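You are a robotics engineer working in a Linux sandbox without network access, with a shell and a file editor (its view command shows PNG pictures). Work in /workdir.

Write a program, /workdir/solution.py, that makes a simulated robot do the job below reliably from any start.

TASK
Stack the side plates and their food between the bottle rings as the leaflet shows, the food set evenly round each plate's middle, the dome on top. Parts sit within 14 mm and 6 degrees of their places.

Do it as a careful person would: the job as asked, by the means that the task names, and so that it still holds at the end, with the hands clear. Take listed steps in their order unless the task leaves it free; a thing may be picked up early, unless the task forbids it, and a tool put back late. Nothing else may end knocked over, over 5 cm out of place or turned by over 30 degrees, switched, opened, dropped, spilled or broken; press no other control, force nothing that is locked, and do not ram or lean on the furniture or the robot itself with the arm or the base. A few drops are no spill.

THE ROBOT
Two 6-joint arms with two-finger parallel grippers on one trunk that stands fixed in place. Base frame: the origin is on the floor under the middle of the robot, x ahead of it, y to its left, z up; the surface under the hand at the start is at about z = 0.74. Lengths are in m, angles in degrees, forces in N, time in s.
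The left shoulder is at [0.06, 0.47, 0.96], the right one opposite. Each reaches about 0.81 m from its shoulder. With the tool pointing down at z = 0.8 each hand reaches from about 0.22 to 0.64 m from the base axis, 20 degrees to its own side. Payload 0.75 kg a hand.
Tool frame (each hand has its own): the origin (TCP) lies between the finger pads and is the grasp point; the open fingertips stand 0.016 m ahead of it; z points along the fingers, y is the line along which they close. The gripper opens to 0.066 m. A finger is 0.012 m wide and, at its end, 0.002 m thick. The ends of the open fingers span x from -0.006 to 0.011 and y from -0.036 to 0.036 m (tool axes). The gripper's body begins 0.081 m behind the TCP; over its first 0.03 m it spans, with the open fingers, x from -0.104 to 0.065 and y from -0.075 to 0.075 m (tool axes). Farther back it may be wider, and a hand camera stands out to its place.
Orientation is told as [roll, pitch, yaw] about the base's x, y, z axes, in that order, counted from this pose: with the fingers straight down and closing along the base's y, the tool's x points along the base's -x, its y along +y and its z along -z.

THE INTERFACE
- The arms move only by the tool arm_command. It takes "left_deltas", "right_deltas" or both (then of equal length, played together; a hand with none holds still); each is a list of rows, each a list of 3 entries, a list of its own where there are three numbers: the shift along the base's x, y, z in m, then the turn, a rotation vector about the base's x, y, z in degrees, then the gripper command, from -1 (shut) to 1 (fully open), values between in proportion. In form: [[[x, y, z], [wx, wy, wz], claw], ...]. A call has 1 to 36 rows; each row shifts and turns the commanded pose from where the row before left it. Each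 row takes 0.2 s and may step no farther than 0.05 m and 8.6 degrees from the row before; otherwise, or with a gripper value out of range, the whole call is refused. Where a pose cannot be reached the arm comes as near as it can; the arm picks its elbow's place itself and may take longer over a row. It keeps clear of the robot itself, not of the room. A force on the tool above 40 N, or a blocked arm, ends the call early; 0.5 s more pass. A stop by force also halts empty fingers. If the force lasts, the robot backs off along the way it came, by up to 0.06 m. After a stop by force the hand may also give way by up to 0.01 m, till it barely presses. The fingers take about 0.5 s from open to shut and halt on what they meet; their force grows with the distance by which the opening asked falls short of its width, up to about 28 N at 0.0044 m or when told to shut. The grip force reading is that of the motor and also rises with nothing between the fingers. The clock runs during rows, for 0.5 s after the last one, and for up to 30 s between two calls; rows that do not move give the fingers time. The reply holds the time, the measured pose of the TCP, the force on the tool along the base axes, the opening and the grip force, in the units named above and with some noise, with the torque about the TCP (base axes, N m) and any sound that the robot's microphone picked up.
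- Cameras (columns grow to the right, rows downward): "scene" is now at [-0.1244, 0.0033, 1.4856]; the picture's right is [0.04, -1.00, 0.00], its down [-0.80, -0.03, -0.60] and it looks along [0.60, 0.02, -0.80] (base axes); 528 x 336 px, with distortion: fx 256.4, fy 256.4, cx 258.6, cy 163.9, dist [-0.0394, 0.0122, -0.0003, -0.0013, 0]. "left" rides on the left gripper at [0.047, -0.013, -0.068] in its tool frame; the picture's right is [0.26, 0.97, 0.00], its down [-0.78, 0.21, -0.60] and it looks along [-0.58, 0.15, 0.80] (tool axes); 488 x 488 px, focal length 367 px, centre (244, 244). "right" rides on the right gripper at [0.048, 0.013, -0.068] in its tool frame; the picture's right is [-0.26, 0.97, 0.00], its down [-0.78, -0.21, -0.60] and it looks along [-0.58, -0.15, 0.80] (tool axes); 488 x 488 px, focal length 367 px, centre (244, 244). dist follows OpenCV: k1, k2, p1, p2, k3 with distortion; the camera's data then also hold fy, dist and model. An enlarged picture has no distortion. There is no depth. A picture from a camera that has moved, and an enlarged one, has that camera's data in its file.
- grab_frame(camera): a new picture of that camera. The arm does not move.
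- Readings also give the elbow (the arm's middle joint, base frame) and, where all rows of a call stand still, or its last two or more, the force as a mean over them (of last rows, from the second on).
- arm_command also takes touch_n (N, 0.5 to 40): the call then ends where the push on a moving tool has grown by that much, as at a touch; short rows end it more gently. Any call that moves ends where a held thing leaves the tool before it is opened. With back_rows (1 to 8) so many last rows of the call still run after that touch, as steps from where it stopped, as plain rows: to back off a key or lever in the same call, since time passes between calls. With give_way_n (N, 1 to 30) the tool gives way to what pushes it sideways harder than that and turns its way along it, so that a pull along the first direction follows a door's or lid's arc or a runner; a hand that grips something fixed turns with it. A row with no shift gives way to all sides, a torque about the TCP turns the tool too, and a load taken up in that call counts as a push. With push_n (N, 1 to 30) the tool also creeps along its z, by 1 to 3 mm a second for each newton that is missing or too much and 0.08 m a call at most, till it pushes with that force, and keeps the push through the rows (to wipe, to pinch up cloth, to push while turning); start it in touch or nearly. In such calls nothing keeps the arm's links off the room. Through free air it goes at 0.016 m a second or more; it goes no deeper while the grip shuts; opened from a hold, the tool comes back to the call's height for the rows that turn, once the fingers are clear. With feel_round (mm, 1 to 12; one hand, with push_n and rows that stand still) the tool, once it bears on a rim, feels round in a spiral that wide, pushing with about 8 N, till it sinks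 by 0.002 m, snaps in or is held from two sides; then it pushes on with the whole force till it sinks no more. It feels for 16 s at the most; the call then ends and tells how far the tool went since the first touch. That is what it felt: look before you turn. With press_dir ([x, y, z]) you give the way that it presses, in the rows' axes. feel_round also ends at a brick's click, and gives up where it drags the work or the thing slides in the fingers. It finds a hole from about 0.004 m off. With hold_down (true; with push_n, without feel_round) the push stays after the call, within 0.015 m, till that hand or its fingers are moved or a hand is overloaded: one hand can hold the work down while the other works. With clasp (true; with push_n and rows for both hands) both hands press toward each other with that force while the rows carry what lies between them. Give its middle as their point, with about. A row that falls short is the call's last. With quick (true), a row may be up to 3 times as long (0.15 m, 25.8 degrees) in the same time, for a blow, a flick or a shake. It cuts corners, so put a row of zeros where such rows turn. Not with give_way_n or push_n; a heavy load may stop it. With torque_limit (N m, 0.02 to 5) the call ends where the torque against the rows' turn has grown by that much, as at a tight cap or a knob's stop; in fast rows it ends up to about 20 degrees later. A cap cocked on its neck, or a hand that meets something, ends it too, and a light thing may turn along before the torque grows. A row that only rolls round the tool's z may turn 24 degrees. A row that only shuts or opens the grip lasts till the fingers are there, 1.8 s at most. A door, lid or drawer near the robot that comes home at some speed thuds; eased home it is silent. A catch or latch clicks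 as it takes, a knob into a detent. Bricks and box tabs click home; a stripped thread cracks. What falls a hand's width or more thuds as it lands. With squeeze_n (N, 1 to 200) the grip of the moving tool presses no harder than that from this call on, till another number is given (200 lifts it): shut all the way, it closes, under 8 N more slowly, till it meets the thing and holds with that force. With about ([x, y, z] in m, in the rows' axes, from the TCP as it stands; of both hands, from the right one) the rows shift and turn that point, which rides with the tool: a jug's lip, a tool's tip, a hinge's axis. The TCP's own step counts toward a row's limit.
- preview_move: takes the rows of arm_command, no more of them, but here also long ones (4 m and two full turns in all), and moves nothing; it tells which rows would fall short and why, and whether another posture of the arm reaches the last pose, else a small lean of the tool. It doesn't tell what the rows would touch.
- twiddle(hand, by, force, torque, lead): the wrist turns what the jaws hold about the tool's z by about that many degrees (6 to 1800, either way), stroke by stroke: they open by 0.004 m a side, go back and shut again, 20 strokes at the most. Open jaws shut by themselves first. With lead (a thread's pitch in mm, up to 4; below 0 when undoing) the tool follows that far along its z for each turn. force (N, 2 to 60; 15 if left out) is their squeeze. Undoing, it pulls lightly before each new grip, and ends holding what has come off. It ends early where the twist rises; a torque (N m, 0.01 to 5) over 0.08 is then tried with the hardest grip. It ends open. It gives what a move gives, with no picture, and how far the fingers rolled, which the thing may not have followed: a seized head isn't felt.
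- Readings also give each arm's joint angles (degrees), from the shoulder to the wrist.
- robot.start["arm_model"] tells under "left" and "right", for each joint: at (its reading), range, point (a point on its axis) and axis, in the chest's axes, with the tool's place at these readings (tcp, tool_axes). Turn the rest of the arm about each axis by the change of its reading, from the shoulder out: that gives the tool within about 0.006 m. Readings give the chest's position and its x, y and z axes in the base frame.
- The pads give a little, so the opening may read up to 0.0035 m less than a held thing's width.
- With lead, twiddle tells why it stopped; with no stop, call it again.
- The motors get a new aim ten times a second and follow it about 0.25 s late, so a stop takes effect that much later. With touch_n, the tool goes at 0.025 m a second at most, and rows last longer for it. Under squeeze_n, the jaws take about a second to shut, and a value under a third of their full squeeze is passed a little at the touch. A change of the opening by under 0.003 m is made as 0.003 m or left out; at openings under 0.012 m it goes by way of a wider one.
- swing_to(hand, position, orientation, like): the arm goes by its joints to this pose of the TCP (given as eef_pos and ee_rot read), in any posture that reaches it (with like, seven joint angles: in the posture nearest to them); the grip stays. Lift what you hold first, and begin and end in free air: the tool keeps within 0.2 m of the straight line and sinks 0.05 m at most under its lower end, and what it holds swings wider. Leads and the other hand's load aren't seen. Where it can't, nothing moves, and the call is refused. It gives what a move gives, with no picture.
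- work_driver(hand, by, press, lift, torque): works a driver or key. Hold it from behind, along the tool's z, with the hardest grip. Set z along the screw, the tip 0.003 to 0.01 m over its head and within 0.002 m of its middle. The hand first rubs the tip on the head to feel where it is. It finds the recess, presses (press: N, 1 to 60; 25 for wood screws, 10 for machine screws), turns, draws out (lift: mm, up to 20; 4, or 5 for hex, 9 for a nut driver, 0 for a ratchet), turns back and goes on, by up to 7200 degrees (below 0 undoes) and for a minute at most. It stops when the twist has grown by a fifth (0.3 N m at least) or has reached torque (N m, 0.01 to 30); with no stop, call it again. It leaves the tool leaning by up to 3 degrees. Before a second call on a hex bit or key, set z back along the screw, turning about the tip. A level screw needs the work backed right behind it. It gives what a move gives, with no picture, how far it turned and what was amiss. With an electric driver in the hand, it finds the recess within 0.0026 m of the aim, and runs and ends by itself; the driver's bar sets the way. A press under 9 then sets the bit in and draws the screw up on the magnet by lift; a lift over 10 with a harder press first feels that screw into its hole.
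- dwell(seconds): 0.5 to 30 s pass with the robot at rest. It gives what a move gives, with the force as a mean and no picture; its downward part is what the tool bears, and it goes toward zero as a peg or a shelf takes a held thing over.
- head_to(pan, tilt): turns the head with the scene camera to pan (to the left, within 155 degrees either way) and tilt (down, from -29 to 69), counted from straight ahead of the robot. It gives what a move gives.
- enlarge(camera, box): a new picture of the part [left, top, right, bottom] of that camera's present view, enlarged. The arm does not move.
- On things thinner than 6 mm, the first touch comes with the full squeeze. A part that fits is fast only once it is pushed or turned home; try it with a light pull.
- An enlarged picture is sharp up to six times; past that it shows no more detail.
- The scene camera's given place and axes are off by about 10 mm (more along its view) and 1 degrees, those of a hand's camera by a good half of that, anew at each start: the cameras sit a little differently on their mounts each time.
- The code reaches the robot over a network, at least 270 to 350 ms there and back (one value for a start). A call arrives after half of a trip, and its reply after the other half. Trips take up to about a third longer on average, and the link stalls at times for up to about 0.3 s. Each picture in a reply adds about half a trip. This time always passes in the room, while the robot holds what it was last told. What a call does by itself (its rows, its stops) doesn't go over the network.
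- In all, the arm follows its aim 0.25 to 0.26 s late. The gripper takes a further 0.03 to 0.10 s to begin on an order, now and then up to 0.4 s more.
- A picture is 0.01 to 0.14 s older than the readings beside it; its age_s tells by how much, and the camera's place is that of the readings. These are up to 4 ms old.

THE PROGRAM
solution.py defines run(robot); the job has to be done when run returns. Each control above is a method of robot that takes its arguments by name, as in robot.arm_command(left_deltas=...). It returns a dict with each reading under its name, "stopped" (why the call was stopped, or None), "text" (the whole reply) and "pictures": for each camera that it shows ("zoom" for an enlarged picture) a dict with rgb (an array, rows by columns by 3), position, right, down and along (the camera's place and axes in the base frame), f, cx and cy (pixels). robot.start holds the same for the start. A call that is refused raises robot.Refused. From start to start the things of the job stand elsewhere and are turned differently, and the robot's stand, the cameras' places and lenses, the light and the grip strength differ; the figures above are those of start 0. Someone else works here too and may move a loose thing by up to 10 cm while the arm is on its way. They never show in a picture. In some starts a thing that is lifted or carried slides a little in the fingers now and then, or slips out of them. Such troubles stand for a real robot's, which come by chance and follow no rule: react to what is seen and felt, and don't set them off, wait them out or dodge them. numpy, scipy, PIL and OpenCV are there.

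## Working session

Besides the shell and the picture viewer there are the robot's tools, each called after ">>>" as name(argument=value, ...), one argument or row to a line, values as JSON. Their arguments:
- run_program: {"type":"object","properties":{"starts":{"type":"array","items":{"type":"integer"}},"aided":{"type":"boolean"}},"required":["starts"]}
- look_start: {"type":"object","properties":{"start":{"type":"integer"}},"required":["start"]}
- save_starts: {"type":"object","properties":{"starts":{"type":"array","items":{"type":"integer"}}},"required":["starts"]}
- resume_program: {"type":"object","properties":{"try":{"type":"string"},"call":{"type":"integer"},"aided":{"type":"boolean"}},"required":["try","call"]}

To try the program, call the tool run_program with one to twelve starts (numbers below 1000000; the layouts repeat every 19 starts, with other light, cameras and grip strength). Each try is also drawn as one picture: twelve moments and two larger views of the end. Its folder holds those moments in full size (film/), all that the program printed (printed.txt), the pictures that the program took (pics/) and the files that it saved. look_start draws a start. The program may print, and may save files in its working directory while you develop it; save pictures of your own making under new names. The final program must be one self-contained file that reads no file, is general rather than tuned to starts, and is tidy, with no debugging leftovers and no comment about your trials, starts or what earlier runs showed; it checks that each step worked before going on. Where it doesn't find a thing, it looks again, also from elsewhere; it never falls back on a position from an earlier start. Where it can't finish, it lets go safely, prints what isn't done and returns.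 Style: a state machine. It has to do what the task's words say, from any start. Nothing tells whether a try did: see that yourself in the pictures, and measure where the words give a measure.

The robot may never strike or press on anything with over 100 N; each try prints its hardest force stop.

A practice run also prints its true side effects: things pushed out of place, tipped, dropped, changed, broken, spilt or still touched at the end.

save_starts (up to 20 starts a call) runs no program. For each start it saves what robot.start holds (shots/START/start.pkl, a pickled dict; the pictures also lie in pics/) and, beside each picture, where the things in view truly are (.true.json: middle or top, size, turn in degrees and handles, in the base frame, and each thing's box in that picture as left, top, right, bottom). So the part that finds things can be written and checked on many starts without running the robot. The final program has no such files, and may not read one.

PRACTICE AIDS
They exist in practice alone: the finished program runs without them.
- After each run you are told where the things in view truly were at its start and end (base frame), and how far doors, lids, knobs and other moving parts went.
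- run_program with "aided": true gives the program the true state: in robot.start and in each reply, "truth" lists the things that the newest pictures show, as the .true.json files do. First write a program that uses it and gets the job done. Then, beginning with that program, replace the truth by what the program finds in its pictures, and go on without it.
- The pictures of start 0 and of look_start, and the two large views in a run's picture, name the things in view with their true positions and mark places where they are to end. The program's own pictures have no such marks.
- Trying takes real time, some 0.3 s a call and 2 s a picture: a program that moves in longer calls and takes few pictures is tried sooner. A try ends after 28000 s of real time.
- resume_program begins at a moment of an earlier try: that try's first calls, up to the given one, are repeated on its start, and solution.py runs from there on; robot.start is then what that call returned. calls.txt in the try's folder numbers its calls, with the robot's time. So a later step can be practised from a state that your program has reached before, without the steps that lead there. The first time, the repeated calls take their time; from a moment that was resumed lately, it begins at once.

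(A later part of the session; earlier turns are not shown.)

```bash
cd /workdir; cat src/p1*.py src/p2*.py src/p3*.py
```

```text
"""Builds the leaflet's plate stack: plates, food, bottle rings and the dome.

Things are found by fitting their outlines to the pictures. The same fit calibrates the
cameras and the soft arms. A state machine then moves one part at a time, looking before
each grasp and each release, and checking afterwards where the part has come to rest.
Lengths are in metres, angles in radians, and a pose is a 4 x 4 matrix in the base frame.
"""
import copy
import enum
import itertools
from dataclasses import dataclass, field, replace

import cv2
import numpy as np
from scipy.spatial.transform import Rotation

cv2.setNumThreads(1)

MM = 1e-3
DEG = np.pi / 180
TABLE_Z = 0.74
X, Y, Z = np.eye(3)
DOWN = np.diag([-1.0, 1.0, -1.0])


# ---------------------------------------------------------------- geometry

def rotation(vector):
    return cv2.Rodrigues(np.asarray(vector, float))[0]


def pose(position=(0, 0, 0), axes=np.eye(3)):
    matrix = np.eye(4)
    matrix[:3, :3] = axes
    matrix[:3, 3] = position
    return matrix


def turn(vector):
    return pose(axes=rotation(vector))


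def inverse(frame):
    return np.linalg.inv(frame)


def apply(frame, points):
    """The points as placed by one frame, or by each of an array of frames."""
    return points @ np.swapaxes(frame[..., :3, :3], -1, -2) + frame[..., None, :3, 3]


def nudged(frame, twist):
    """The frame shifted by twist[:3] and turned about its own origin by twist[3:]."""
    return pose(frame[:3, 3] + twist[:3], rotation(twist[3:]) @ frame[:3, :3])


def shifted(frame, shift):
    return pose(shift) @ frame


def twist_between(start, end):
    spin = Rotation.from_matrix(end[:3, :3] @ start[:3, :3].T).as_rotvec()
    return np.r_[end[:3, 3] - start[:3, 3], spin]


def deviation(frame, goal):
    """The greater of the shift between two poses and of their turn on a lever of 0.1 m."""
    twist = twist_between(frame, goal)
    return max(np.linalg.norm(twist[:3]), 0.1 * np.linalg.norm(twist[3:]))


def twist_about(point, axes=np.eye(3)):
    """Maps a twist about a point, in the given axes, to one about the base frame's origin."""
    matrix = np.kron(np.eye(2), axes)
    matrix[:3, 3:] = np.cross(point, axes.T).T
    return matrix


def heading(frame):
    return np.arctan2(frame[1, 0], frame[0, 0])


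def tilt(frame):
    return np.arccos(np.clip(frame[2, 2], -1, 1))


def wrapped(angle, period=2 * np.pi):
    return (angle + period / 2) % period - period / 2


def unit(vectors):
    return vectors / (np.linalg.norm(vectors, axis=-1, keepdims=True) + 1e-12)


def span(limit, step):
    count = int(limit / step + 1e-6)
    return np.arange(-count, count + 1) * step


def square_grid(limit, step, first=X, second=Y):
    a, b = np.meshgrid(span(limit, step), span(limit, step))
    return np.outer(a, first) + np.outer(b, second)


def spaced(path, step):
    """Evenly spaced points on a polyline, and the index of the segment that each lies on."""
    run = np.r_[0, np.cumsum(np.linalg.norm(np.diff(path, axis=0), axis=1))]
    at = np.arange(step / 2, run[-1], step)
    points = np.column_stack([np.interp(at, run, axis) for axis in path.T])
    return points, np.searchsorted(run, at) - 1


def rounded_box(half_x, half_y, corner, z):
    """A closed level outline, anticlockwise from above; a circle if all three sizes agree."""
    quarters = []
    for index, (sx, sy) in enumerate([(1, 1), (-1, 1), (-1, -1), (1, -1)]):
        angle = (index + np.linspace(0, 1, 46)) * np.pi / 2
        quarters.append(np.c_[sx * (half_x - corner) + corner * np.cos(angle),
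                              sy * (half_y - corner) + corner * np.sin(angle), np.full(46, z)])
    return np.vstack(quarters + [quarters[0][:1]])


def circle(radius, z):
    return rounded_box(radius, radius, radius, z)


def loft(outlines, step):
    """Points on the skin that joins successive outlines with equally many corners."""
    points = []
    for lower, upper in zip(outlines[:-1], outlines[1:]):
        count = int(np.linalg.norm(upper - lower, axis=1).max() / step) + 2
        points += [spaced(lower + share * (upper - lower), step)[0]
                   for share in np.linspace(0, 1, count)]
    return np.vstack(points)


# ---------------------------------------------------------------- the robot's model

TRUNK_CORNER = np.array([0.19, 0.62, 0.87])
SHOULDER = np.array([0.06, 0.47, 0.96])
UPPER_ARM = np.array([0.0596, 0.0, 0.3])
FOREARM = 0.3
WRIST_TO_TCP = 0.1997
FULL_OPENING = 0.066
JOINT_LOW = np.array([-170, -100, 20, -170, 8, -172]) * DEG
JOINT_HIGH = np.array([170, 67, 165, 170, 122, 172]) * DEG
JOINT_PLAY = np.array([0.25, 0.65, 0.25, 0.05, 0.05, 0.25]) * DEG


def slab(z, x_from, x_to, y_from, y_to):
    corners = [(x_from, y_from), (x_to, y_from), (x_to, y_to), (x_from, y_to), (x_from, y_from)]
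    return np.array([(x, y, z) for x, y in corners]) * MM


FINGERTIP = [slab(16, -4, 9, 0, 2.5), slab(0, -9, 12.5, 0, 8), slab(-20, -15, 17, 0, 17)]
FINGER_ROOT = [FINGERTIP[-1], slab(-52, -27, 32, 0, 29), slab(-75, -27, 32, 0, 29)]
GRIPPER_BODY = [[slab(-75, -24, 32, -75, 75), slab(-105, -24, 32, -75, 75)],
                [slab(-68, 44, 66, -28, 28), slab(-100, 30, 66, -28, 28)],
                [slab(-95, -104, -20, -28, 28), slab(-148, -104, -20, -28, 28)],
                [slab(-105, -40, 40, -45, 45), slab(-235, -40, 40, -45, 45)]]


def both_fingers(points, opening):
    outward = points + Y * opening / 2
    return [outward, outward * [1, -1, 1]]


class Head:
    """The scene camera, with the error of the pose that it reports."""

    SPREAD = np.r_[[8 * MM] * 3, [0.8 * DEG] * 3]

    def __init__(self):
        self.offset = np.zeros(6)

    def camera(self, view):
        return nudged(view.told, self.offset)

    def jacobian(self, view):
        return twist_about(view.told[:3, 3])


class Arm:
    """One arm: its kinematics, and the errors between its readings and where it truly is."""

    JOINTS, BASE, MOUNT = slice(0, 6), slice(6, 12), slice(12, 18)
    SPREAD = np.r_[[1.5 * DEG] * 6, [4 * MM] * 3, [0.5 * DEG] * 3,
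                   5 * MM, 4 * MM, 7 * MM, [0.6 * DEG] * 3]

    def __init__(self, name, side):
        self.name = name
        self.side = side
        self.shoulder = SHOULDER * [1, side, 1]
        self.offset = np.zeros(18)
        self.joints = None
        self.opening = FULL_OPENING
        self.upward_force = 0.0
        self.mount = None
        self.claw = 1.0
        self.aim = None
        self.in_step = False
        self.sag = np.zeros(6)
        self.play = np.zeros(6)
        self.failed_grasps = []

    def chain(self, joints):
        """Points on the joints' axes, those axes, and the tool's pose, as the robot reckons."""
        frame, points, axes = pose(self.shoulder), [], []
        links = [0 * Z, UPPER_ARM, FOREARM * Z, 0 * Z, 0 * Z, WRIST_TO_TCP * Z]
        for angle, axis, link in zip(joints, [Z, Y, Y, Z, Y, Z], links):
            points.append(frame[:3, 3])
            axes.append(frame[:3, :3] @ axis)
            frame = frame @ turn(angle * axis) @ pose(link)
        return np.array(points), np.array(axes), frame

    def reading(self, joints):
        return self.chain(joints)[2]

    def solve(self, tools):
        """Joint angles for one or many tool poses as the robot reckons; NaN out of reach."""
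        wrist = tools[..., :3, 3] - WRIST_TO_TCP * tools[..., :3, 2] - self.shoulder
        pan = np.arctan2(wrist[..., 1], wrist[..., 0])
        upper, crook = np.linalg.norm(UPPER_ARM), np.arctan2(UPPER_ARM[0], UPPER_ARM[2])
        cosine = ((wrist ** 2).sum(-1) - upper ** 2 - FOREARM ** 2) / (2 * upper * FOREARM)
        bend = np.arccos(np.where(np.abs(cosine) < 1, cosine, np.nan))
        lift = (np.arctan2(np.hypot(wrist[..., 0], wrist[..., 1]), wrist[..., 2])
                - np.arctan2(FOREARM * np.sin(bend), upper + FOREARM * np.cos(bend)))
        slope = lift + bend
        ahead = np.stack([np.sin(slope) * np.cos(pan), np.sin(slope) * np.sin(pan),
                          np.cos(slope)], -1)
        aside = np.stack([-np.sin(pan), np.cos(pan), 0 * pan], -1)
        hand = np.stack([np.cross(aside, ahead), aside, ahead], -2) @ tools[..., :3, :3]
        return np.stack([pan, lift - crook, bend + crook,
                         np.arctan2(hand[..., 1, 2], hand[..., 0, 2]),
                         np.arccos(np.clip(hand[..., 2, 2], -1, 1)),
                         np.arctan2(hand[..., 2, 1], -hand[..., 2, 0])], -1)

    def refine(self, reading):
        """Makes the joint readings finer by the tool's pose as the robot reckons it."""
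        joints = self.solve(reading)
        if np.abs(joints - self.joints).max() < 2 * DEG:
            self.joints = joints

    def base_error(self):
        return nudged(pose(self.shoulder), self.offset[self.BASE]) @ pose(-self.shoulder)

    def tool_at(self, joints):
        """Where the tool truly is at these joint readings."""
        return self.base_error() @ self.reading(joints + self.offset[self.JOINTS])

    @property
    def tool(self):
        return self.tool_at(self.joints)

    def joints_for(self, tools):
        """The joint readings at which the tool truly has these poses."""
        return self.solve(inverse(self.base_error()) @ tools) - self.offset[self.JOINTS]

    def camera(self, view):
        """The hand camera's true pose; in the tool's frame for a view without joint angles."""
        mounted = nudged(view.told, self.offset[self.MOUNT])
        return mounted if view.joints is None else self.tool_at(view.joints) @ mounted

    def slope(self, joints, mount):
        """How the hand's camera moves with each of the offsets."""
        columns, tool = np.zeros((6, 18)), np.eye(4)
        if joints is not None:
            points, axes, tool = self.chain(joints + self.offset[self.JOINTS])
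            columns[:, self.JOINTS] = np.c_[np.cross(points, axes), axes].T
            columns[:, self.BASE] = twist_about(self.shoulder)
        columns[:, self.MOUNT] = twist_about((tool @ mount)[:3, 3], tool[:3, :3])
        return columns

    def jacobian(self, view):
        return self.slope(view.joints, view.told)

    def blocks(self):
        """Convex sets of points that together enclose the arm as it stands."""
        parts = [np.vstack(part) for part in GRIPPER_BODY]
        parts += both_fingers(np.vstack(FINGERTIP + FINGER_ROOT[:2]), self.opening)
        parts += both_fingers(np.vstack(FINGER_ROOT[1:]), self.opening)
        tool = self.tool
        shoulder, elbow, wrist = self.chain(self.joints)[0][1:4]
        crook = shoulder + rotation(self.joints[0] * Z) @ rotation(self.joints[1] * Y) @ (UPPER_ARM * Z)
        ball = unit(np.array(list(itertools.product((-1, 0, 1), repeat=3))))
        links = [np.vstack([start + radius * ball, end + radius * ball]) for start, end, radius
                 in [(shoulder, crook, 0.035), (crook, elbow, 0.04), (elbow, wrist, 0.06)]]
        return [apply(tool, part) for part in parts] + links


# ---------------------------------------------------------------- the things' shapes

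@dataclass
class Rim:
    """A curve that shows as an edge, where all the faces with these `normals` are in sight."""
    cue: str
    points: np.ndarray
    tangents: np.ndarray
    normals: list


def rim(cue, path, step=6 * MM, normals=()):
    points, segments = spaced(path, step)
    return Rim(cue, points, unit(np.diff(path, axis=0))[segments],
               [np.broadcast_to(each, path.shape)[segments] for each in normals])


@dataclass
class Hull:
    """A convex body whose silhouette shows as an edge; cut faces lack the `peel`'s normals."""
    cue: str
    points: np.ndarray
    peel: np.ndarray = None


@dataclass(eq=False, repr=False)
class Shape:
    """What is known of a kind of thing, in a frame at its middle with z up when it rests.

    `topples` are the turns to the other ways in which it can lie, and `twin` turns it over
    onto a like face. It is clear below `opaque`.
    """
    name: str
    skin: np.ndarray
    symmetry: int
    rims: list = field(default_factory=list)
    hull: Hull = None
    topples: tuple = ()
    twin: np.ndarray = None
    opaque: float = -1.0

    def __post_init__(self):
        self.rest = -self.skin[:, 2].min()
        self.radius = np.hypot(self.skin[:, 0], self.skin[:, 1]).max()


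PLATE_FLOOR = 0.006
BOARD_HEIGHT = 0.010


def bottle_outline(z, scale=1.0):
    return rounded_box(0.0643 * scale, 0.0643 * scale, 0.035 * scale, z)


def plate_shape(name):
    floor = PLATE_FLOOR - 0.010
    profile = [(0.001, floor), (0.082, floor), (0.092, 0.010), (0.0955, 0.010), (0.084, -0.010),
               (0.05, -0.010)]
    skin = loft([circle(r, z) for r, z in profile], 2 * MM)
    return Shape(name, skin, 0, [rim('cool', circle(0.0955, 0.0095), normals=[Z])])


def ring_shape():
    skin = loft([bottle_outline(-0.03), bottle_outline(0.03)], 2 * MM)
    rims = [rim('line', bottle_outline(z)) for z in (-0.029, 0.029)]
    return Shape('bottle ring', skin, 4, rims, twin=turn(np.pi * X), opaque=1.0)


def dome_shape():
    outlines = [bottle_outline(-0.052), bottle_outline(-0.018), bottle_outline(0.006, 0.8),
                circle(0.0205, 0.032), circle(0.0205, 0.052), circle(0.001, 0.052)]
    cap = Hull('cool', np.vstack([circle(0.0205, z)[::3] for z in (0.035, 0.0515)]))
    return Shape('dome', loft(outlines, 2 * MM), 4, [rim('line', bottle_outline(-0.051))], cap,
                 tuple(126 * DEG * axis for axis in (X, Y, -X, -Y)), opaque=0.032)


def board_shape():
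    outlines = [rounded_box(0.13, 0.0625, 0.002, z) for z in (-0.005, 0.005)]
    skin = loft(outlines + [rounded_box(0.069, 0.0015, 0.001, 0.005)], 2 * MM)
    return Shape('board', skin, 2, [rim('light', outlines[1], 8 * MM)])


def apple_shape():
    """A wedge that lies on one cut face, with its peel toward +y."""
    core, wedge = np.array([0, -15.2, -13.5]) * MM, 69 * DEG
    angle = np.linspace(0, np.pi, 21)
    crease = np.c_[np.r_[25, 28.2 * np.cos(angle), -25], np.r_[2, 9 + 20 * np.sin(angle), 2],
                   np.zeros(23)] * MM
    outward = unit((crease - 9 * MM * Y) * [1, 2, 0])
    turns = [rotation(part * X) for part in np.linspace(0, wedge, 9)]
    arcs, peel = [core + crease @ each.T for each in turns], [outward @ each.T for each in turns]
    skin = loft([arcs[0] * X + core] + arcs + [arcs[-1] * X + core], 1.5 * MM)
    rims = [rim('yellow', arcs[0], 3 * MM, [peel[0], -Z]),
            rim('yellow', arcs[-1][::-1], 3 * MM, [peel[-1][::-1], turns[-1] @ Z])]
    twin = pose(core) @ turn(np.pi * rotation(wedge / 2 * X) @ Y) @ pose(-core)
    return Shape('apple piece', skin, 1, rims, Hull('yellow', np.vstack(arcs), np.vstack(peel)),
                 (-(np.pi + wedge) / 2 * X,), twin)


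def brownie_shape():
    outlines = [rounded_box(0.0225 - inset, 0.017 - inset, 0.002, z)[::8]
                for inset, z in [(0.001, -0.013), (0, -0.0115), (0, 0.0115), (0.001, 0.013)]]
    lids = [outlines[end] * [0.3, 0.02, 1] for end in (0, -1)]
    return Shape('brownie', loft(lids[:1] + outlines + lids[1:], 1.5 * MM), 2, [],
                 Hull('brown', np.vstack(outlines)), (np.pi / 2 * X, np.pi / 2 * Y))


def pepper_shape():
    """A flattened cone with its stalk toward +x."""
    angle = np.linspace(0, 2 * np.pi, 25)
    profile = [(-30, 2.6), (-27, 6.4), (-14, 10.5), (0, 13), (13.4, 13.6), (18.6, 12), (21.8, 8),
               (22, 2.5), (30, 2)]
    hoops = [np.c_[np.full(25, x), wide * np.cos(angle),
                   0.08 * x + 0.83 * wide * np.sin(angle)] * MM for x, wide in profile]
    return Shape('pepper', loft(hoops, 1.5 * MM), 1, [], Hull('red', np.vstack(hoops[:-2])))


def finger_shape():
    edge = np.array([[17.1, 56.3, -30], [8.7, 33.2, 15.7], [-3.5, 33.2, 15.7], [-3.5, 34.2, 15.7],
                     [-14.1, 36.4, -20]]) * MM
    paths = [edge, edge[::-1] * [1, -1, 1]]
    return Shape('open fingers', edge, 1, [rim('dark', path, 3 * MM) for path in paths])


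NAVY, BLUE, PATTERNED = PLATES = [plate_shape(colour + ' plate')
                                  for colour in ('navy', 'pale blue', 'patterned')]
APPLE, BROWNIE, PEPPER = FOOD = [apple_shape(), brownie_shape(), pepper_shape()]
RING, DOME, BOARD, FINGERS = ring_shape(), dome_shape(), board_shape(), finger_shape()


class Thing:
    """A thing and its believed pose: a first guess, and a fitted offset in the pivot's frame."""

    def __init__(self, shape, frame, pivot=None):
        self.shape = shape
        self.place(frame, pivot)
        self.score = self.visible = self.merit = 0.0
        self.doubtful = self.seen_close = self.trapped = False
        self.usual_misfit = 0.0

    def place(self, frame, pivot=None):
        self.pivot = pose(frame[:3, 3]) if pivot is None else pivot
        self.guess = inverse(self.pivot) @ frame
        self.offset = np.zeros(6)

    @property
    def pose(self):
        return self.pivot @ nudged(np.eye(4), self.offset) @ self.guess

    @property
    def centre(self):
        return self.pose[:3, 3]

    def skin(self, stride=1):
        return apply(self.pose, self.shape.skin[::stride])

    def jacobian(self, view):
        return twist_about((self.pivot @ pose(self.offset[:3]))[:3, 3], self.pivot[:3, :3])
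```

```bash
cd /workdir; cat src/p4*.py
```

```text
# ---------------------------------------------------------------- fitting outlines to pictures

# Each cue turns colour into a value that is high on the thing, with the least edge that counts.
CUES = {
    'cool': (lambda r, g, b: b - r, 3.5),
    'line': (lambda r, g, b: np.minimum(np.minimum(r, g), b), 3.0),
    'yellow': (lambda r, g, b: 100 * (g - b) / (g + b + 20), 2.5),
    'flesh': (lambda r, g, b: 60 * np.log(g + 10) + 60 * (g - b) / (g + b + 20), 2.5),
    'dark': (lambda r, g, b: -60 * np.log(g + 10), 3.5),
    'red': (lambda r, g, b: 100 * (r - g) / (r + g + 20), 3.0),
    'brown': (lambda r, g, b: 200 * (r - g) / (r + g + 20) - 100 * (g - b) / (g + b + 20)
              - 30 * np.log(g + 10), 4.0),
    'light': (lambda r, g, b: 60 * np.log(g + 10), 1.5),
    'warm': (lambda r, g, b: 100 * (r - b) / (r + b + 20), 3.0),
}
RIM_WIDTH = 0.9 * MM
WAYS = 16


def camera_pose(picture):
    axes = np.column_stack([picture['right'], picture['down'], picture['along']])
    return pose(picture['position'], Rotation.from_matrix(axes).as_matrix())


class View:
    """A picture with the camera that took it. `offset` is this picture's own small error.

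    `clear` marks the pixels that are free of the arms; `screen` tells for each pixel below
    what height other things hide a point.
    """

    def __init__(self, picture, rig, joints=None):
        self.rgb = np.ascontiguousarray(picture['rgb'], np.uint8)
        self.focal = picture['f']
        self.middle = np.array([picture['cx'], picture['cy']]) - 0.5
        self.told = camera_pose(picture)
        self.rig = rig
        self.joints = joints
        if joints is not None:
            self.told = inverse(rig.reading(joints)) @ self.told
        self.offset = np.zeros(6)
        self.clear = np.ones(self.rgb.shape[:2], np.uint8)
        self.screen = np.zeros(self.rgb.shape[:2], np.float32)
        self.cache = {}
        self.refresh()

    def refresh(self):
        self.camera = nudged(self.rig.camera(self), self.offset)

    def jacobian(self, view):
        return twist_about(self.camera[:3, 3])

    def depth(self, points):
        return (points - self.camera[:3, 3]) @ self.camera[:3, 2]

    def project(self, points):
        local = (points - self.camera[:3, 3]) @ self.camera[:3, :3]
        return self.middle + self.focal * local[..., :2] / np.maximum(local[..., 2:], 0.01)

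    def on_level(self, pixels, z):
        """Where the rays through these pixels meet the level plane at height z."""
        rays = np.c_[(pixels - self.middle) / self.focal, np.ones(len(pixels))]
        rays = rays @ self.camera[:3, :3].T
        return self.camera[:3, 3] + rays * (z - self.camera[2, 3]) / rays[:, 2:]

    def cells(self, points):
        """The rows and columns in which points show, and which of the points do."""
        column, row = np.rint(self.project(points)).astype(int).T
        rows, columns = self.clear.shape
        inside = (row >= 0) & (row < rows) & (column >= 0) & (column < columns)
        return (row % rows, column % columns), inside & (self.depth(points) > 0.02)

    def sees(self, points):
        cells, inside = self.cells(points)
        return inside & (self.clear[cells] > 0) & (self.screen[cells] < points[:, 2])

    def behind(self, points, zoom):
        """The view as screened by the surfaces on which these points lie."""
        points = points[self.cells(points)[1]]
        points = points[points[:, 2].argsort()]
        screen = np.zeros_like(self.screen)
        screen[self.cells(points)[0]] = points[:, 2] - 3.5 * MM
        view = copy.copy(self)
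        view.screen = cv2.dilate(screen, np.ones((3 + 2 * round(1.5 * MM * zoom),) * 2, np.uint8))
        return view

    def zoom_at(self, point):
        """Pixels to the metre at this point."""
        return self.focal / max(self.depth(point), 0.06)

    def cover(self, mask, points, value, margin):
        """Paints the outline of a convex set of points, grown by `margin` pixels."""
        points = points[self.depth(points) > 0.008]
        if len(points) > 2:
            hull = cv2.convexHull(np.clip(self.project(points), -9e3, 9e3).astype(np.int32))
            cv2.fillConvexPoly(mask, hull, value)
            cv2.polylines(mask, [hull], True, value, 2 * margin + 1)

    def cue(self, name):
        return CUES[name][0](*(channel.astype(np.float32) for channel in cv2.split(self.rgb)))

    def features(self, name, zoom):
        """Slopes of a cue, or curvatures for thin lines, in % of its least edge."""
        blur = max(1.0, round(2 * zoom * (RIM_WIDTH if name == 'line' else 0.3 * MM)) / 2)
        if (name, blur) not in self.cache:
            image = cv2.GaussianBlur(self.cue(name), (0, 0), blur) / CUES[name][1]
            if name == 'line':
                orders, gain = [(2, 0), (1, 1), (0, 2)], -blur ** 2 / 4
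            else:
                orders, gain = [(1, 0), (0, 1)], np.sqrt(blur) / 8
            self.cache[name, blur] = np.dstack(
                [cv2.Sobel(image, cv2.CV_32F, *order, scale=100 * gain).astype(np.int16)
                 for order in orders])
        return self.cache[name, blur]

    def thick_edges(self, name, zoom, step):
        """For each way that an edge may face, how well one shows within half a step, in %."""
        radius = max(1, round(0.5 * step * zoom))
        if (name, radius, 'thick') not in self.cache:
            features = self.features(name, zoom).astype(np.float32)
            scale = 100 * self.clear / np.hypot(np.linalg.norm(features, axis=2), 150)
            layers = []
            for angle in np.arange(WAYS) * 2 * np.pi / WAYS:
                weights = weights_across(features, np.array([[np.cos(angle), np.sin(angle)]]))
                layer = cv2.dilate((features @ weights[0] * scale).astype(np.float32),
                                   np.ones((2 * radius + 1,) * 2, np.uint8))
                layer -= cv2.blur(layer, (10 * radius + 1,) * 2)
                layers.append(np.pad(layer[1:-1, 1:-1], 1).clip(-100, 100).astype(np.int8))
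            self.cache[name, radius, 'thick'] = np.array(layers)
        return self.cache[name, radius, 'thick']


def sample(image, pixels, border=None):
    """The image's values at an array of pixels; `border` is the value outside it."""
    grid = pixels.astype(np.float32).reshape(len(pixels), -1, 2)
    mode = cv2.BORDER_REPLICATE if border is None else cv2.BORDER_CONSTANT
    values = cv2.remap(image, grid, None, cv2.INTER_LINEAR, None, mode, border or 0)
    return values.reshape(pixels.shape[:-1] + image.shape[2:])


def facing(view, points, normals):
    return (unit(view.camera[:3, 3] - points) * normals).sum(1)


def silhouette(view, hull, frame):
    """A convex body's edge as cue, points and tangents, with that of cut faces apart."""
    corners = apply(frame, hull.points)
    order = cv2.convexHull(view.project(corners).astype(np.float32), clockwise=True,
                           returnPoints=False).ravel()
    order = np.r_[order, order[0]]
    points, segments = spaced(corners[order], 3 * MM)
    sides = np.diff(corners[order], axis=0)[segments]
    if hull.peel is None:
        return [(hull.cue, points, sides)]
    hidden = facing(view, corners[order], hull.peel[order] @ frame[:3, :3].T) < -0.15
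    cut = hidden[segments] | hidden[segments + 1] | (np.linalg.norm(sides, axis=1) > 0.02)
    return [(hull.cue, points[~cut], sides[~cut]), ('flesh', points[cut], sides[cut])]


def outline(view, shape, frame):
    """The outline in parts: cue, points, and their normals in the picture, toward the thing."""
    parts = silhouette(view, shape.hull, frame) if shape.hull else []
    for curve in shape.rims:
        points, shown = apply(frame, curve.points), np.ones(len(curve.points), bool)
        for normals in curve.normals:
            shown &= facing(view, points, normals @ frame[:3, :3].T) > 0.1
        parts.append((curve.cue, points[shown], curve.tangents[shown] @ frame[:3, :3].T))
    return [(cue, points, unit(view.project(points + unit(tangents) * 1e-4)
                               - view.project(points))[:, ::-1] * [1, -1])
            for cue, points, tangents in parts if len(points)]


def weights_across(features, normals):
    """The weights that give the features' response along each of these normals."""
    nx, ny = normals.T
    weights = normals if features.shape[-1] == 2 else np.c_[nx * nx, 2 * nx * ny, ny * ny]
    return weights.astype(np.float32)


class Edges:
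    """The picture's edge strength along the normals of a thing's outline in one view."""

    def __init__(self, view, thing, blur):
        self.total = self.count = 0
        strengths, slopes = [], []
        zoom = view.zoom_at(thing.centre)
        self.width = max(1.5, blur * zoom)
        self.steps = span(2.5 * self.width + 2, 0.7).astype(np.float32)
        for cue, points, normals in outline(view, thing.shape, thing.pose):
            self.total += len(points)
            seen = view.sees(points)
            if not seen.any():
                continue
            points, normals = points[seen], normals[seen]
            pixels = view.project(points)
            track = pixels[:, None] + self.steps[:, None] * normals[:, None]
            features = sample(view.features(cue, zoom), track) / np.float32(100)
            strength = np.einsum('psk,pk->ps', features, weights_across(features, normals))
            shown = sample(view.clear, track, 0) * (sample(view.screen, track) < points[:, 2:])
            strengths.append(np.clip(strength, 0, 7) * shown)
            local = np.c_[normals * view.focal, -((pixels - view.middle) * normals).sum(1)]
            push = local @ view.camera[:3, :3].T / view.depth(points)[:, None]
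            slopes.append(np.c_[push, np.cross(points, push)])
        if strengths:
            self.strength, self.slope = np.vstack(strengths), np.vstack(slopes)
            self.count = len(self.slope)

    def match(self, twist):
        """For each point, how surely an edge lies near it after this twist, and where."""
        gap = (self.steps - (self.slope @ twist)[:, None]) / self.width
        weight = self.strength ** 2 * np.exp(-0.5 * gap ** 2)
        peak = weight.max(1)
        trust = peak / (peak + 1) * np.exp(-0.25 * gap[np.arange(self.count), weight.argmax(1)] ** 2)
        return trust, weight @ self.steps / (weight.sum(1) + 1e-9)

    def normal_equations(self, twist):
        trust, shift = self.match(twist)
        weighted = self.slope.T * trust / self.width ** 2
        return weighted @ self.slope, weighted @ shift


def blurs(widest):
    """The shrinking search widths of a fit that starts about this far off."""
    return list(np.geomspace(widest, 0.8 * MM, 2 + int(2 * np.log2(widest / MM)))) + [0.8 * MM]


def adjust(pairs, spreads, widest):
    """Moves things and cameras till the outlines lie on the edges in each (view, thing) pair.

    `spreads` maps whatever may move to how far its offset is expected to stray from zero.
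    """
    ends = np.cumsum([len(spread) for spread in spreads.values()])
    slots = {owner: slice(end - len(spreads[owner]), end) for owner, end in zip(spreads, ends)}
    prior = np.concatenate(list(spreads.values())) ** -2.0
    views = list(dict.fromkeys(view for view, _ in pairs))
    for blur in blurs(widest):
        rigs = {view: view.rig.jacobian(view) for view in views if view.rig in slots}
        terms = []
        for view, thing in pairs:
            edges = Edges(view, thing, blur)
            if edges.count:
                chain = np.zeros((6, len(prior)))
                if thing in slots:
                    chain[:, slots[thing]] = thing.jacobian(view)
                if view in slots:
                    chain[:, slots[view]] = -view.jacobian(view)
                if view in rigs:
                    chain[:, slots[view.rig]] = -rigs[view]
                terms.append((edges, chain))
        pull = -prior * np.concatenate([owner.offset for owner in slots])
        step = np.zeros(len(prior))
        for _ in range(3):
            matrix, vector = np.diag(prior), pull.copy()
            for edges, chain in terms:
                a, b = edges.normal_equations(chain @ step)
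                matrix += chain.T @ a @ chain
                vector += chain.T @ b
            step = np.linalg.solve(matrix, vector)
        for owner, slot in slots.items():
            owner.offset = owner.offset + step[slot]
        for view in views:
            if view in slots or view in rigs:
                view.refresh()


def agreement(views, thing):
    """The share of the visible outline that lies on edges, and the share that is visible."""
    found = count = 0.0
    visible = 0.0
    for view in views:
        edges = Edges(view, thing, 1.0 * MM)
        if edges.count:
            found += edges.match(np.zeros(6))[0].sum()
            count += edges.count
            visible = max(visible, edges.count / edges.total)
    return found / (count + 2), visible


def sweep(view, placed, shifts, step):
    """How well the outlines of these (shape, pose) pairs lie on edges after each shift."""
    score, count = np.zeros(len(shifts), np.float32), 1
    rows, columns = view.clear.shape
    shifts = (shifts @ view.camera[:3, :3]).T.astype(np.float32)
    middle = (view.middle + 0.5).astype(np.float32)
    for shape, frame in placed:
        zoom = view.zoom_at(frame[:3, 3])
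        for cue, points, normals in outline(view, shape, frame):
            count += len(points)
            edges = view.thick_edges(cue, zoom, step)
            ways = np.rint(np.arctan2(normals[:, 1], normals[:, 0]) * WAYS / (2 * np.pi)) % WAYS
            local = apply(inverse(view.camera), points).astype(np.float32)
            for part in np.array_split(np.arange(len(local)), 1 + len(local) * len(score) // 100000):
                x, y, z = local[part].T[..., None] + shifts[:, None]
                scale = view.focal / np.maximum(z, 0.01)
                column = (x * scale + middle[0]).clip(0, columns - 1).astype(np.int32)
                row = (y * scale + middle[1]).clip(0, rows - 1).astype(np.int32)
                way = ways[part, None].astype(np.int32)
                score += edges.take((way * rows + row) * columns + column).sum(0)
    return score / (100 * count)
```

```bash
cd /workdir; cat src/p5*.py
```

```text
# ---------------------------------------------------------------- finding things

CELL = 2 * MM
MAP_CORNER = np.array([0.0, -1.1])
MAP_SHAPE = (560, 1100)
FLOOR, WALL = 0.0, 2.0
SURE = {NAVY: 0.5, BLUE: 0.55, PATTERNED: 0.5, RING: 0.65, DOME: 0.62, BOARD: 0.45,
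        APPLE: 0.5, BROWNIE: 0.58, PEPPER: 0.6}
LEVEL = np.r_[0.03, 0.03, 0.3 * MM, 0.1 * DEG, 0.1 * DEG, 20 * DEG]
NUDGED = np.r_[3 * MM, 3 * MM, 0.5 * MM, 0.1 * DEG, 0.1 * DEG, 3 * DEG]
LOOSE = np.r_[0.03, 0.03, 4 * MM, 15 * DEG, 15 * DEG, 20 * DEG]
VIEW_SLACK = np.r_[[0.5 * MM] * 3, [0.07 * DEG] * 3]
ROUGH_SLACK = np.r_[[2 * MM] * 3, [0.3 * DEG] * 3]


def cell_centres():
    return (np.dstack(np.indices(MAP_SHAPE)) + 0.5) * CELL + MAP_CORNER


def trunk_heights():
    """A map of the robot's own trunk and shoulders, with some room to spare."""
    places = np.abs(cell_centres())
    heights = np.where((places < TRUNK_CORNER[:2]).all(-1), TRUNK_CORNER[2], FLOOR)
    heights[np.linalg.norm(places - SHOULDER[:2], axis=-1) < 0.125] = SHOULDER[2] + 0.09
    return heights.astype(np.float32)


class Ground:
    """A map of how high the robot's trunk, the table and whatever stands on it reach."""

    def __init__(self, heights):
        self.grown = {0: heights}

    @staticmethod
    def cells(points):
        """The index of each point's cell in the flattened map."""
        row, column = (((points[..., axis] - MAP_CORNER[axis]) / CELL).astype(np.int32)
                       .clip(0, MAP_SHAPE[axis] - 1) for axis in (0, 1))
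        return row * MAP_SHAPE[1] + column

    def bearing(self, things):
        heights = self.grown[0].copy()
        for thing in things:
            skin = thing.skin()
            np.maximum.at(heights.reshape(-1), self.cells(skin), skin[:, 2])
        return Ground(cv2.morphologyEx(heights, cv2.MORPH_CLOSE, np.ones((2, 2), np.uint8)))

    def height(self, points, margin=0):
        """The greatest height within `margin` of each point."""
        cells = round(margin / CELL)
        if cells not in self.grown:
            disc = cv2.getStructuringElement(cv2.MORPH_ELLIPSE, (2 * cells + 1,) * 2)
            self.grown[cells] = cv2.dilate(self.grown[0], disc)
        return self.grown[cells].take(self.cells(points))

    def on_table(self, points):
        under = self.height(points)
        return (FLOOR < under) & (under < WALL) & (points[..., 0] > TRUNK_CORNER[0])

    def blanketed(self):
        """The ground with room left for any of the things to stand anywhere."""
        return Ground(np.maximum(self.grown[0], np.float32(TABLE_Z + 2 * DOME.rest)))

    def gap(self, points, margin):
        return (points[..., 2] - self.height(points, margin)).min(-1, initial=np.inf)

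    def landings(self, shape, axes, places):
        """The places, at the heights where a thing with these axes meets the ground there."""
        skin = shape.skin[::len(shape.skin) // (40 if shape in FOOD else 150)] @ axes.T
        under = self.height(places[:, None] + skin * [0.85, 0.85, 0], 0 if shape in FOOD else CELL)
        return np.c_[places[:, :2], (under - skin[:, 2]).max(1)]

    def supports(self, shape, frame):
        """The heights on which a level thing might lie here, the likeliest first."""
        under = self.height(apply(frame, shape.skin[::7]))
        heights = []
        shares = [50, 20, 80] if shape in FOOD else [99, 50]
        for z in np.percentile(under, shares, method='nearest'):
            if FLOOR < z < WALL and all(abs(z - other) > 3 * MM for other in heights):
                heights.append(z)
        return heights or [TABLE_Z]


def top_view(pictures, head, cell=1.25 * MM):
    """Joins pictures of the scene camera into one that looks straight down from its place."""
    position = np.asarray(pictures[0]['position'])
    near, far, side = 0.14, 1.1, 1.05
    size = round((far - near) / cell), round(2 * side / cell)
    view = View({'rgb': np.zeros(size + (3,), np.uint8), 'f': (position[2] - TABLE_Z) / cell,
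                 'cx': (side - position[1]) / cell, 'cy': (far - position[0]) / cell,
                 'position': position, 'right': -Y, 'down': -X, 'along': -Z}, head)
    corners = square_grid(0.3, 0.3)[[0, 2, 6, 8]] + [0.5, 0, TABLE_Z]
    view.clear[:] = 0
    for picture in pictures:
        part = View(picture, head)
        warp = cv2.getPerspectiveTransform(*(np.float32(each.project(corners)) for each in (part, view)))
        seen = cv2.warpPerspective(np.pad(part.clear[2:-2, 2:-2], 2), warp, size[::-1]) > 0
        view.rgb[seen] = cv2.warpPerspective(part.rgb, warp, size[::-1])[seen]
        view.clear[seen] = 1
    view.rgb[view.clear == 0] = np.median(view.rgb[view.clear > 0], axis=0)
    return view


def table_colour(view, cue):
    """The value of a cue on the bare table, taken from the region in front of the robot."""
    points = square_grid(0.2, 0.01, X, 3 * Y) + [0.52, 0, TABLE_Z]
    pixels = view.project(points[view.sees(points)])
    return np.median(sample(view.cue(cue), pixels) if len(pixels) > 50 else view.cue(cue))


def map_table(view, things=None):
    """The fixed ground: the table's top, with what lies beside and behind it counted as a wall.

    Given the things that are known, any other large one on the table is a wall too.
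    """
    places = cell_centres()
    pixels = view.project(np.dstack([places, np.full(MAP_SHAPE, TABLE_Z)]))
    warmth = cv2.GaussianBlur(view.cue('warm'), (0, 0), 2)
    wood, grey = table_colour(view, 'warm'), np.percentile(warmth[view.clear > 0], 15)
    bare = ((warmth > grey + 0.45 * (wood - grey)) & (view.clear > 0)).astype(np.uint8)
    patches = cv2.morphologyEx(sample(bare, pixels, 0), cv2.MORPH_OPEN, np.ones((5, 5)))
    _, labels, stats, _ = cv2.connectedComponentsWithStats(patches)
    wooden = places[labels == 1 + stats[1:, cv2.CC_STAT_AREA].argmax()][::7]
    turns = [rotation(yaw * Z)[:2, :2] for yaw in span(25 * DEG, 0.25 * DEG)]
    axes, low, high = min(((axes, *np.percentile(wooden @ axes, [1, 99.7], axis=0)) for axes in turns),
                          key=lambda box: np.prod(box[2] - box[1]))
    local = places @ axes
    lane = (local < high).all(-1) & (local[..., 1] > low[1])
    top = lane & (local[..., 0] > low[0])
    heights = np.select([top, lane | (np.abs(places) < 0.5).all(-1)], [TABLE_Z, FLOOR], WALL)
    if things:
        for thing in things:
            view.cover(bare, thing.skin(5), 1, 10)
        foreign = np.uint8(top & (sample(bare, pixels, 0) == 0))
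        count, labels = cv2.connectedComponents(
            cv2.morphologyEx(foreign, cv2.MORPH_OPEN, np.ones((35, 35))))
        glare = sample(view.rgb, pixels).max(-1) > 230
        for patch in (labels == label for label in range(1, count)):
            if glare[patch].mean() < 0.8:
                heights[patch] = WALL
    return Ground(np.maximum(np.float32(heights), trunk_heights()))


def turns_of(shape, step):
    if not shape.symmetry:
        return [0.0]
    period = 2 * np.pi / shape.symmetry
    return np.linspace(0, period, round(period / step), endpoint=False)


def attitudes(shape, steep):
    """The axes with which a thing may lie: on any of its sides, or leaning in so many ways."""
    ways = dict.fromkeys(range(34, 90, 13), 24) if steep else {9: 8, 21: 8}
    leans = [angle * DEG * rotation(way * 2 * np.pi / count * Z) @ X
             for angle, count in ways.items() for way in range(count) if shape not in FOOD]
    yaws = [rotation(yaw * Z) for yaw in turns_of(shape, (15 if steep else 10) * DEG)]
    return ([yaw @ rotation(topple) for topple in (0 * X, *shape.topples) for yaw in yaws]
            + [rotation(lean) @ yaw for lean in leans for yaw in yaws])


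def topple_of(shape, frame):
    """The turn from upright to the way of lying that this pose is nearest to."""
    return max((0 * X, *shape.topples), key=lambda topple: frame[2, :3] @ rotation(topple)[2])


def lying_flat(shape, frame):
    """The nearest axes with which the thing lies flat."""
    up = frame[:3, :3] @ rotation(topple_of(shape, frame))[2]
    return rotation(unit(np.cross(up, Z)) * np.arccos(np.clip(up[2], -1, 1))) @ frame[:3, :3]


def is_toppled(thing):
    return topple_of(thing.shape, thing.pose).any()


def is_propped(thing):
    """Whether a large thing leans so steeply that its foot may reach in under its prop."""
    return thing.shape not in FOOD and tilt(thing.pose) > 25 * DEG


def laid(shape, place, axes, support):
    """The pose at this place in which a thing with these axes reaches down to `support`."""
    return pose([place[0], place[1], support - (shape.skin @ axes[2]).min()], axes)


def level_pose(shape, place, yaw, support):
    return laid(shape, place, rotation(yaw * Z), support)


def warm_share(views, thing):
    """How much of a piece shows in a warm colour, as all the food does."""
    points, warm = apply(thing.pose, 0.6 * thing.shape.skin[::40]), [[True]]
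    for view in views:
        colours = view.rgb[view.cells(points[view.sees(points)])[0]].astype(float)
        warm.append(CUES['warm'][0](*colours.T) > 8)
    return np.concatenate(warm).mean()


def judge(views, thing):
    thing.score, thing.visible = agreement(views, thing)
    if thing.shape in FOOD:
        thing.score *= min(1, warm_share(views, thing) / 0.7)


def fitted(shape, frame, views, spread, widest=5 * MM, pivot=None):
    thing = Thing(shape, frame, pivot)
    adjust([(view, thing) for view in views], {thing: spread}, widest)
    thing.place(thing.pose)
    judge(views, thing)
    return thing


def reconciled(views, thing):
    """The views, each with its camera set a little aside so as to agree with the thing."""
    views = [copy.copy(view) for view in views]
    adjust([(view, thing) for view in views], dict.fromkeys(views, ROUGH_SLACK), 3 * MM)
    return views


def likelier_twin(fit, before):
    """Of the poses that look alike, the one that is more upright and less turned from before."""
    twins = [fit.pose] if fit.shape.twin is None else [fit.pose, fit.pose @ fit.shape.twin]
    return max(twins, key=lambda frame: frame[2, 2] + (frame * before)[:3, :3].sum() / 8)


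def enough_shows(shape, share):
    return share > (0.5 if shape in FOOD else 0.25)


def is_sure(thing):
    return thing.score > SURE[thing.shape] and enough_shows(thing.shape, thing.visible)


def distance(thing, other):
    return np.linalg.norm(thing.centre - other.centre)


def displacement(thing, other):
    """How far apart the rims of two fits of a thing lie."""
    twist = twist_between(thing.pose, other.pose)
    spin = np.linalg.norm(twist[3:] * [1, 1, thing.shape.symmetry > 0])
    return np.hypot(np.linalg.norm(twist[:3]), spin * thing.shape.radius)


def best_rest(shape, frame, views, ground):
    """The best fit near this pose that rests on the ground: flat, unless plainly askew."""
    def weighed(start, spread):
        thing = fitted(shape, start, views, spread)
        skin = apply(thing.pose, shape.skin[::3] * [0.88, 0.88, 1])
        lowest, gap = skin[:, 2].min(), ground.gap(skin, 0)
        overhang = lowest - ground.height(thing.centre, 2 * MM) > 4 * MM
        if is_propped(thing):
            gap = np.clip(0, gap - 0.1 * thing.shape.radius, lowest - TABLE_Z)
        thing.merit = (thing.score * min(1, 0.5 + thing.visible) - 0.05 * is_toppled(thing)
                       - 0.03 * np.clip(abs(gap) / MM - 2.5, 0, 10)
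                       - (0.07 if spread is LOOSE else 0.15 * (overhang and shape in FOOD)))
        return thing

    fits = [weighed(laid(shape, frame[:3, 3], lying_flat(shape, frame), z), LEVEL)
            for z in ground.supports(shape, frame)]
    starts = [max(fits, key=lambda thing: thing.merit).pose, frame]
    for axis in (X, -X, Y, -Y) * (shape in FOOD):
        start = nudged(starts[0], np.r_[0 * X, rotation(heading(frame) * Z) @ axis * 20 * DEG])
        gap = ground.gap(apply(start, shape.skin[::3]), 0)
        starts.append(shifted(start, -Z * np.clip(gap, -0.015, 0.015)))
    return max(fits + [weighed(start, LOOSE) for start in starts], key=lambda thing: thing.merit)


def is_apart(places, things):
    gaps = [np.linalg.norm(places - thing.centre, axis=-1) - 1.7 * thing.shape.rest
            for thing in things]
    return np.min(gaps + [np.ones(places.shape[:-1])], 0) > 0


def locate(shape, centre, views, ground, reach, known, steep=False):
    """The best fit within `reach` of a point, however the thing lies, but not on a known one."""
    tile, step = (0.025, 2.5 * MM) if shape in FOOD else (0.05, (8 if steep else 5) * MM)
    middles = square_grid(reach, 2 * tile) + centre
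    guesses = []
    for middle, axes in itertools.product(middles, attitudes(shape, steep)):
        places = ground.landings(shape, axes, square_grid(tile, step) + middle)
        start = pose(np.r_[middle[:2], places[:, 2].min().clip(TABLE_Z, 1)], axes)
        scores = is_apart(places, known) * sum(
            sweep(view, [(shape, start)], places - start[:3, 3], 1.3 * step) for view in views)
        guesses.append((scores.max(), pose(places[scores.argmax()], axes)))
    guesses.sort(key=lambda guess: -guess[0])
    fits = [fitted(shape, start, views, LOOSE, 2 * step) for _, start in guesses[:6 * len(views)]]
    fits.sort(key=lambda thing: -thing.score * is_apart(thing.centre, known))
    rests = [best_rest(shape, start, views, ground)
             for start in [guesses[0][1]] + [thing.pose for thing in fits[:len(views)]]]
    return best_apart(rests, known)


def best_apart(fits, known):
    """The best of these fits; one that coincides with a known thing counts for nothing."""
    for fit in fits:
        if not is_apart(fit.centre, known):
            fit.score = fit.merit = 0.0
    return max(fits, key=lambda fit: fit.merit)


def screened(view, things, subject):
    """The view as these things screen the subject. Food does not show through clear walls."""
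    skins = [thing.skin()[(thing.shape.skin[:, 2] > thing.shape.opaque) | (subject.shape in FOOD)]
             for thing in things]
    return view.behind(np.vstack(skins + [np.zeros((0, 3))]), view.zoom_at(subject.centre))


def plate_likeness(view, frame):
    """How much a plate looks like each kind, by the colours on the outer part of its floor."""
    floor = np.vstack([circle(radius, -0.004) for radius in (0.066, 0.072, 0.078)])
    pixels = view.project(apply(frame, floor))
    red, green, blue = sample(view.rgb, pixels).T + 1.0
    dim, middle, bright = np.percentile(green, [15, 50, 85])
    coolness = np.median((blue - red) / (blue + red))
    return {NAVY: 0, BLUE: min(coolness / 0.17, middle / 75) - 1,
            PATTERNED: np.log(bright / (1.8 * dim + 10))}


def name_plates(view, plates, kinds):
    """Gives each plate the one of these kinds that suits it best."""
    likeness = [plate_likeness(view, plate.pose) for plate in plates]
    best = max(itertools.permutations(kinds, len(plates)),
               key=lambda order: sum(each[kind] for each, kind in zip(likeness, order)))
    for plate, kind in zip(plates, best):
        plate.shape = kind
    return plates


def find_outlines(view, shape, ground, known, count):
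    """The likeliest `count` plates, rings, domes or boards on the table that are not yet known."""
    places = square_grid(0.9, 6 * MM) + 0.5 * X
    places = places[ground.on_table(places) & view.sees(places + TABLE_Z * Z)]
    for thing in known:
        places = places[np.linalg.norm(places[:, :2] - thing.centre[:2], axis=1) > 0.05]
    if not len(places):
        return []
    yaws = turns_of(shape, 0.6 * DEG / shape.radius)
    scores = np.array([sweep(view, [(shape, level_pose(shape, 0 * X, yaw, TABLE_Z))], places, 7 * MM)
                       for yaw in yaws])
    found = []
    for _ in range(count + 3):
        which, where = np.unravel_index(scores.argmax(), scores.shape)
        start = level_pose(shape, places[where], yaws[which], TABLE_Z)
        found.append(best_rest(shape, start, [view], ground))
        scores[:, np.linalg.norm(places - places[where], axis=1) < 0.06] = -1
    return likeliest(found, count)


def likeliest(things, count):
    things = [thing for thing in things if thing.merit > 0.6 * SURE[thing.shape]]
    return sorted(things, key=lambda thing: -thing.merit)[:count]


def food_likeness(view, shape):
    """A map of how much the colours about each pixel look like this food."""
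    yellow, red, brown = (cv2.GaussianBlur(view.cue(cue), (0, 0), 1) - table_colour(view, cue)
                          for cue in ('yellow', 'red', 'brown'))
    likeness = {APPLE: 2 * yellow * (red < 12), PEPPER: red - 15,
                BROWNIE: np.minimum(brown, 40) * (red > -5) * (red < 18)}[shape]
    return np.maximum(likeness, 0).astype(np.float32)


def find_food(view, shape, ground, known, count):
    """The likeliest `count` pieces of a food that are not yet known."""
    likeness, found = food_likeness(view, shape) * view.clear, []
    zoom = view.focal / (view.camera[2, 3] - TABLE_Z)
    for _ in range(count + 8):
        pieces = known + [thing for thing in found if is_sure(thing)]
        for thing in pieces:
            view.cover(likeness, thing.skin(5), 0, 2)
        _, peak, _, pixel = cv2.minMaxLoc(cv2.GaussianBlur(likeness, (0, 0), 7 * MM * zoom))
        if peak < 7 or len(pieces) == len(known) + count:
            break
        cv2.circle(likeness, pixel, int(0.022 * zoom), 0, -1)
        ray = np.vstack([view.on_level(np.array([pixel]), z)
                         for z in TABLE_Z + np.arange(0.2, 0.013, -2 * MM)])
        under = ground.height(ray)
        place = ray[np.argmax(np.r_[((ray[:, 2] < under + 0.016) & (under < WALL))[:-1], True])]
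        if ground.on_table(place):
            views = [screened(view, pieces, Thing(shape, pose(place)))]
            found.append(locate(shape, place, views, ground, 0, known + found))
    return likeliest(found, count)


STOCK = {**dict.fromkeys(PLATES, 1), RING: 2, DOME: 1, BOARD: 1, APPLE: 3, BROWNIE: 2, PEPPER: 2}


def reach_toward(thing, point):
    """How near the thing comes to a point, as seen from above."""
    return np.linalg.norm(thing.skin(3)[:, :2] - point[:2], axis=1).min()


def bears(plate, thing):
    skin = apply(inverse(plate.pose), thing.skin(3))
    return (plate.shape in PLATES and skin[:, 2].min() > -8 * MM
            and np.linalg.norm(skin[:, :2].mean(0)) < plate.shape.radius)


class Scene:
    """What is believed to stand where. `mirages` were found once, but not there from near."""

    def __init__(self):
        self.table = None
        self.things = []
        self.mirages = []

    def of(self, shape):
        return [thing for thing in self.things if thing.shape is shape]

    def missing(self, shape):
        return STOCK[shape] - len(self.of(shape))

    def lacking(self):
        return [shape for shape in STOCK if shape is not BOARD and self.missing(shape)]

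    def besides(self, *things):
        return [other for other in self.things if other not in things]

    def doubtful(self):
        return [thing for thing in self.things if thing.doubtful]

    def ground(self, *without):
        return self.table.bearing(self.besides(*without))

    def under(self, thing):
        return self.table.bearing([other for other in self.besides(thing) if other.shape is BOARD
                                   or other.centre[2] < thing.centre[2] - 4 * MM])

    def views_of(self, thing, views):
        return [screened(view, self.besides(thing), thing) for view in views]

    def shows(self, thing, views):
        """The share of the thing's outline that the best of these views would show."""
        return agreement(self.views_of(thing, views), thing)[1]

    def measure(self, thing, views, reach=0.0):
        """Fits a thing anew in close views: as it is believed to lie, else within `reach`."""
        views, ground = self.views_of(thing, views), self.under(thing)
        alike = [other for other in self.besides(thing) if not other.doubtful
                 and (other.shape is thing.shape or {other.shape, thing.shape} <= {*PLATES})]
        fits = [best_rest(thing.shape, thing.pose, views, ground)]
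        fits[0].merit += 0.02
        if best_apart(fits, alike).merit < (0.82 if reach else 0.62):
            fits.append(locate(thing.shape, thing.centre, views, ground, reach, alike))
        if best_apart(fits, alike).merit < 0.65 and reach and thing.shape not in FOOD:
            fits.append(locate(thing.shape, thing.centre, views, self.table, reach, alike, True))
        fit = best_apart(fits, alike)
        if fit.score > 0.4:
            judge(reconciled(views, fit), fit)
        thing.score, thing.seen_close, thing.doubtful = fit.score, is_sure(fit), not is_sure(fit)
        if is_sure(fit):
            thing.usual_misfit *= displacement(thing, fit) < 5 * MM
            thing.place(likelier_twin(fit, thing.pose))
        return is_sure(fit)

    def check(self, view, *without):
        """Casts doubt on each thing that no longer shows where it is believed to be."""
        for thing in self.besides(*without, *self.of(BOARD)):
            fit = fitted(thing.shape, thing.pose, self.views_of(thing, [view]), NUDGED, 4 * MM)
            misfit = max(displacement(thing, fit) / (6 * MM),
                         (1 - fit.score) / (1 - 0.8 * SURE[thing.shape]))
            if enough_shows(thing.shape, fit.visible) and misfit > max(1, thing.usual_misfit + 0.3):
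                thing.doubtful, thing.usual_misfit = True, misfit

    def discover(self, view):
        """Searches a view for all that is missing, and gives what it has found."""
        count = len(self.things)
        kinds = [shape for shape in PLATES if self.missing(shape)]
        if kinds:
            plates = find_outlines(view, NAVY, self.ground(), self.things + self.mirages, len(kinds))
            self.things += name_plates(view, plates, kinds)
        for shape in [RING, DOME, BOARD] + FOOD:
            if self.missing(shape):
                find = find_food if shape in FOOD else find_outlines
                known = [thing for thing in self.things + self.mirages
                         if shape not in FOOD or thing.shape in FOOD]
                view.cache.clear()
                self.things += find(view, shape, self.ground(), known, self.missing(shape))
        view.cache.clear()
        self.things = [thing for thing in self.things if thing.shape is not BOARD or is_sure(thing)]
        return self.things[count:]
```

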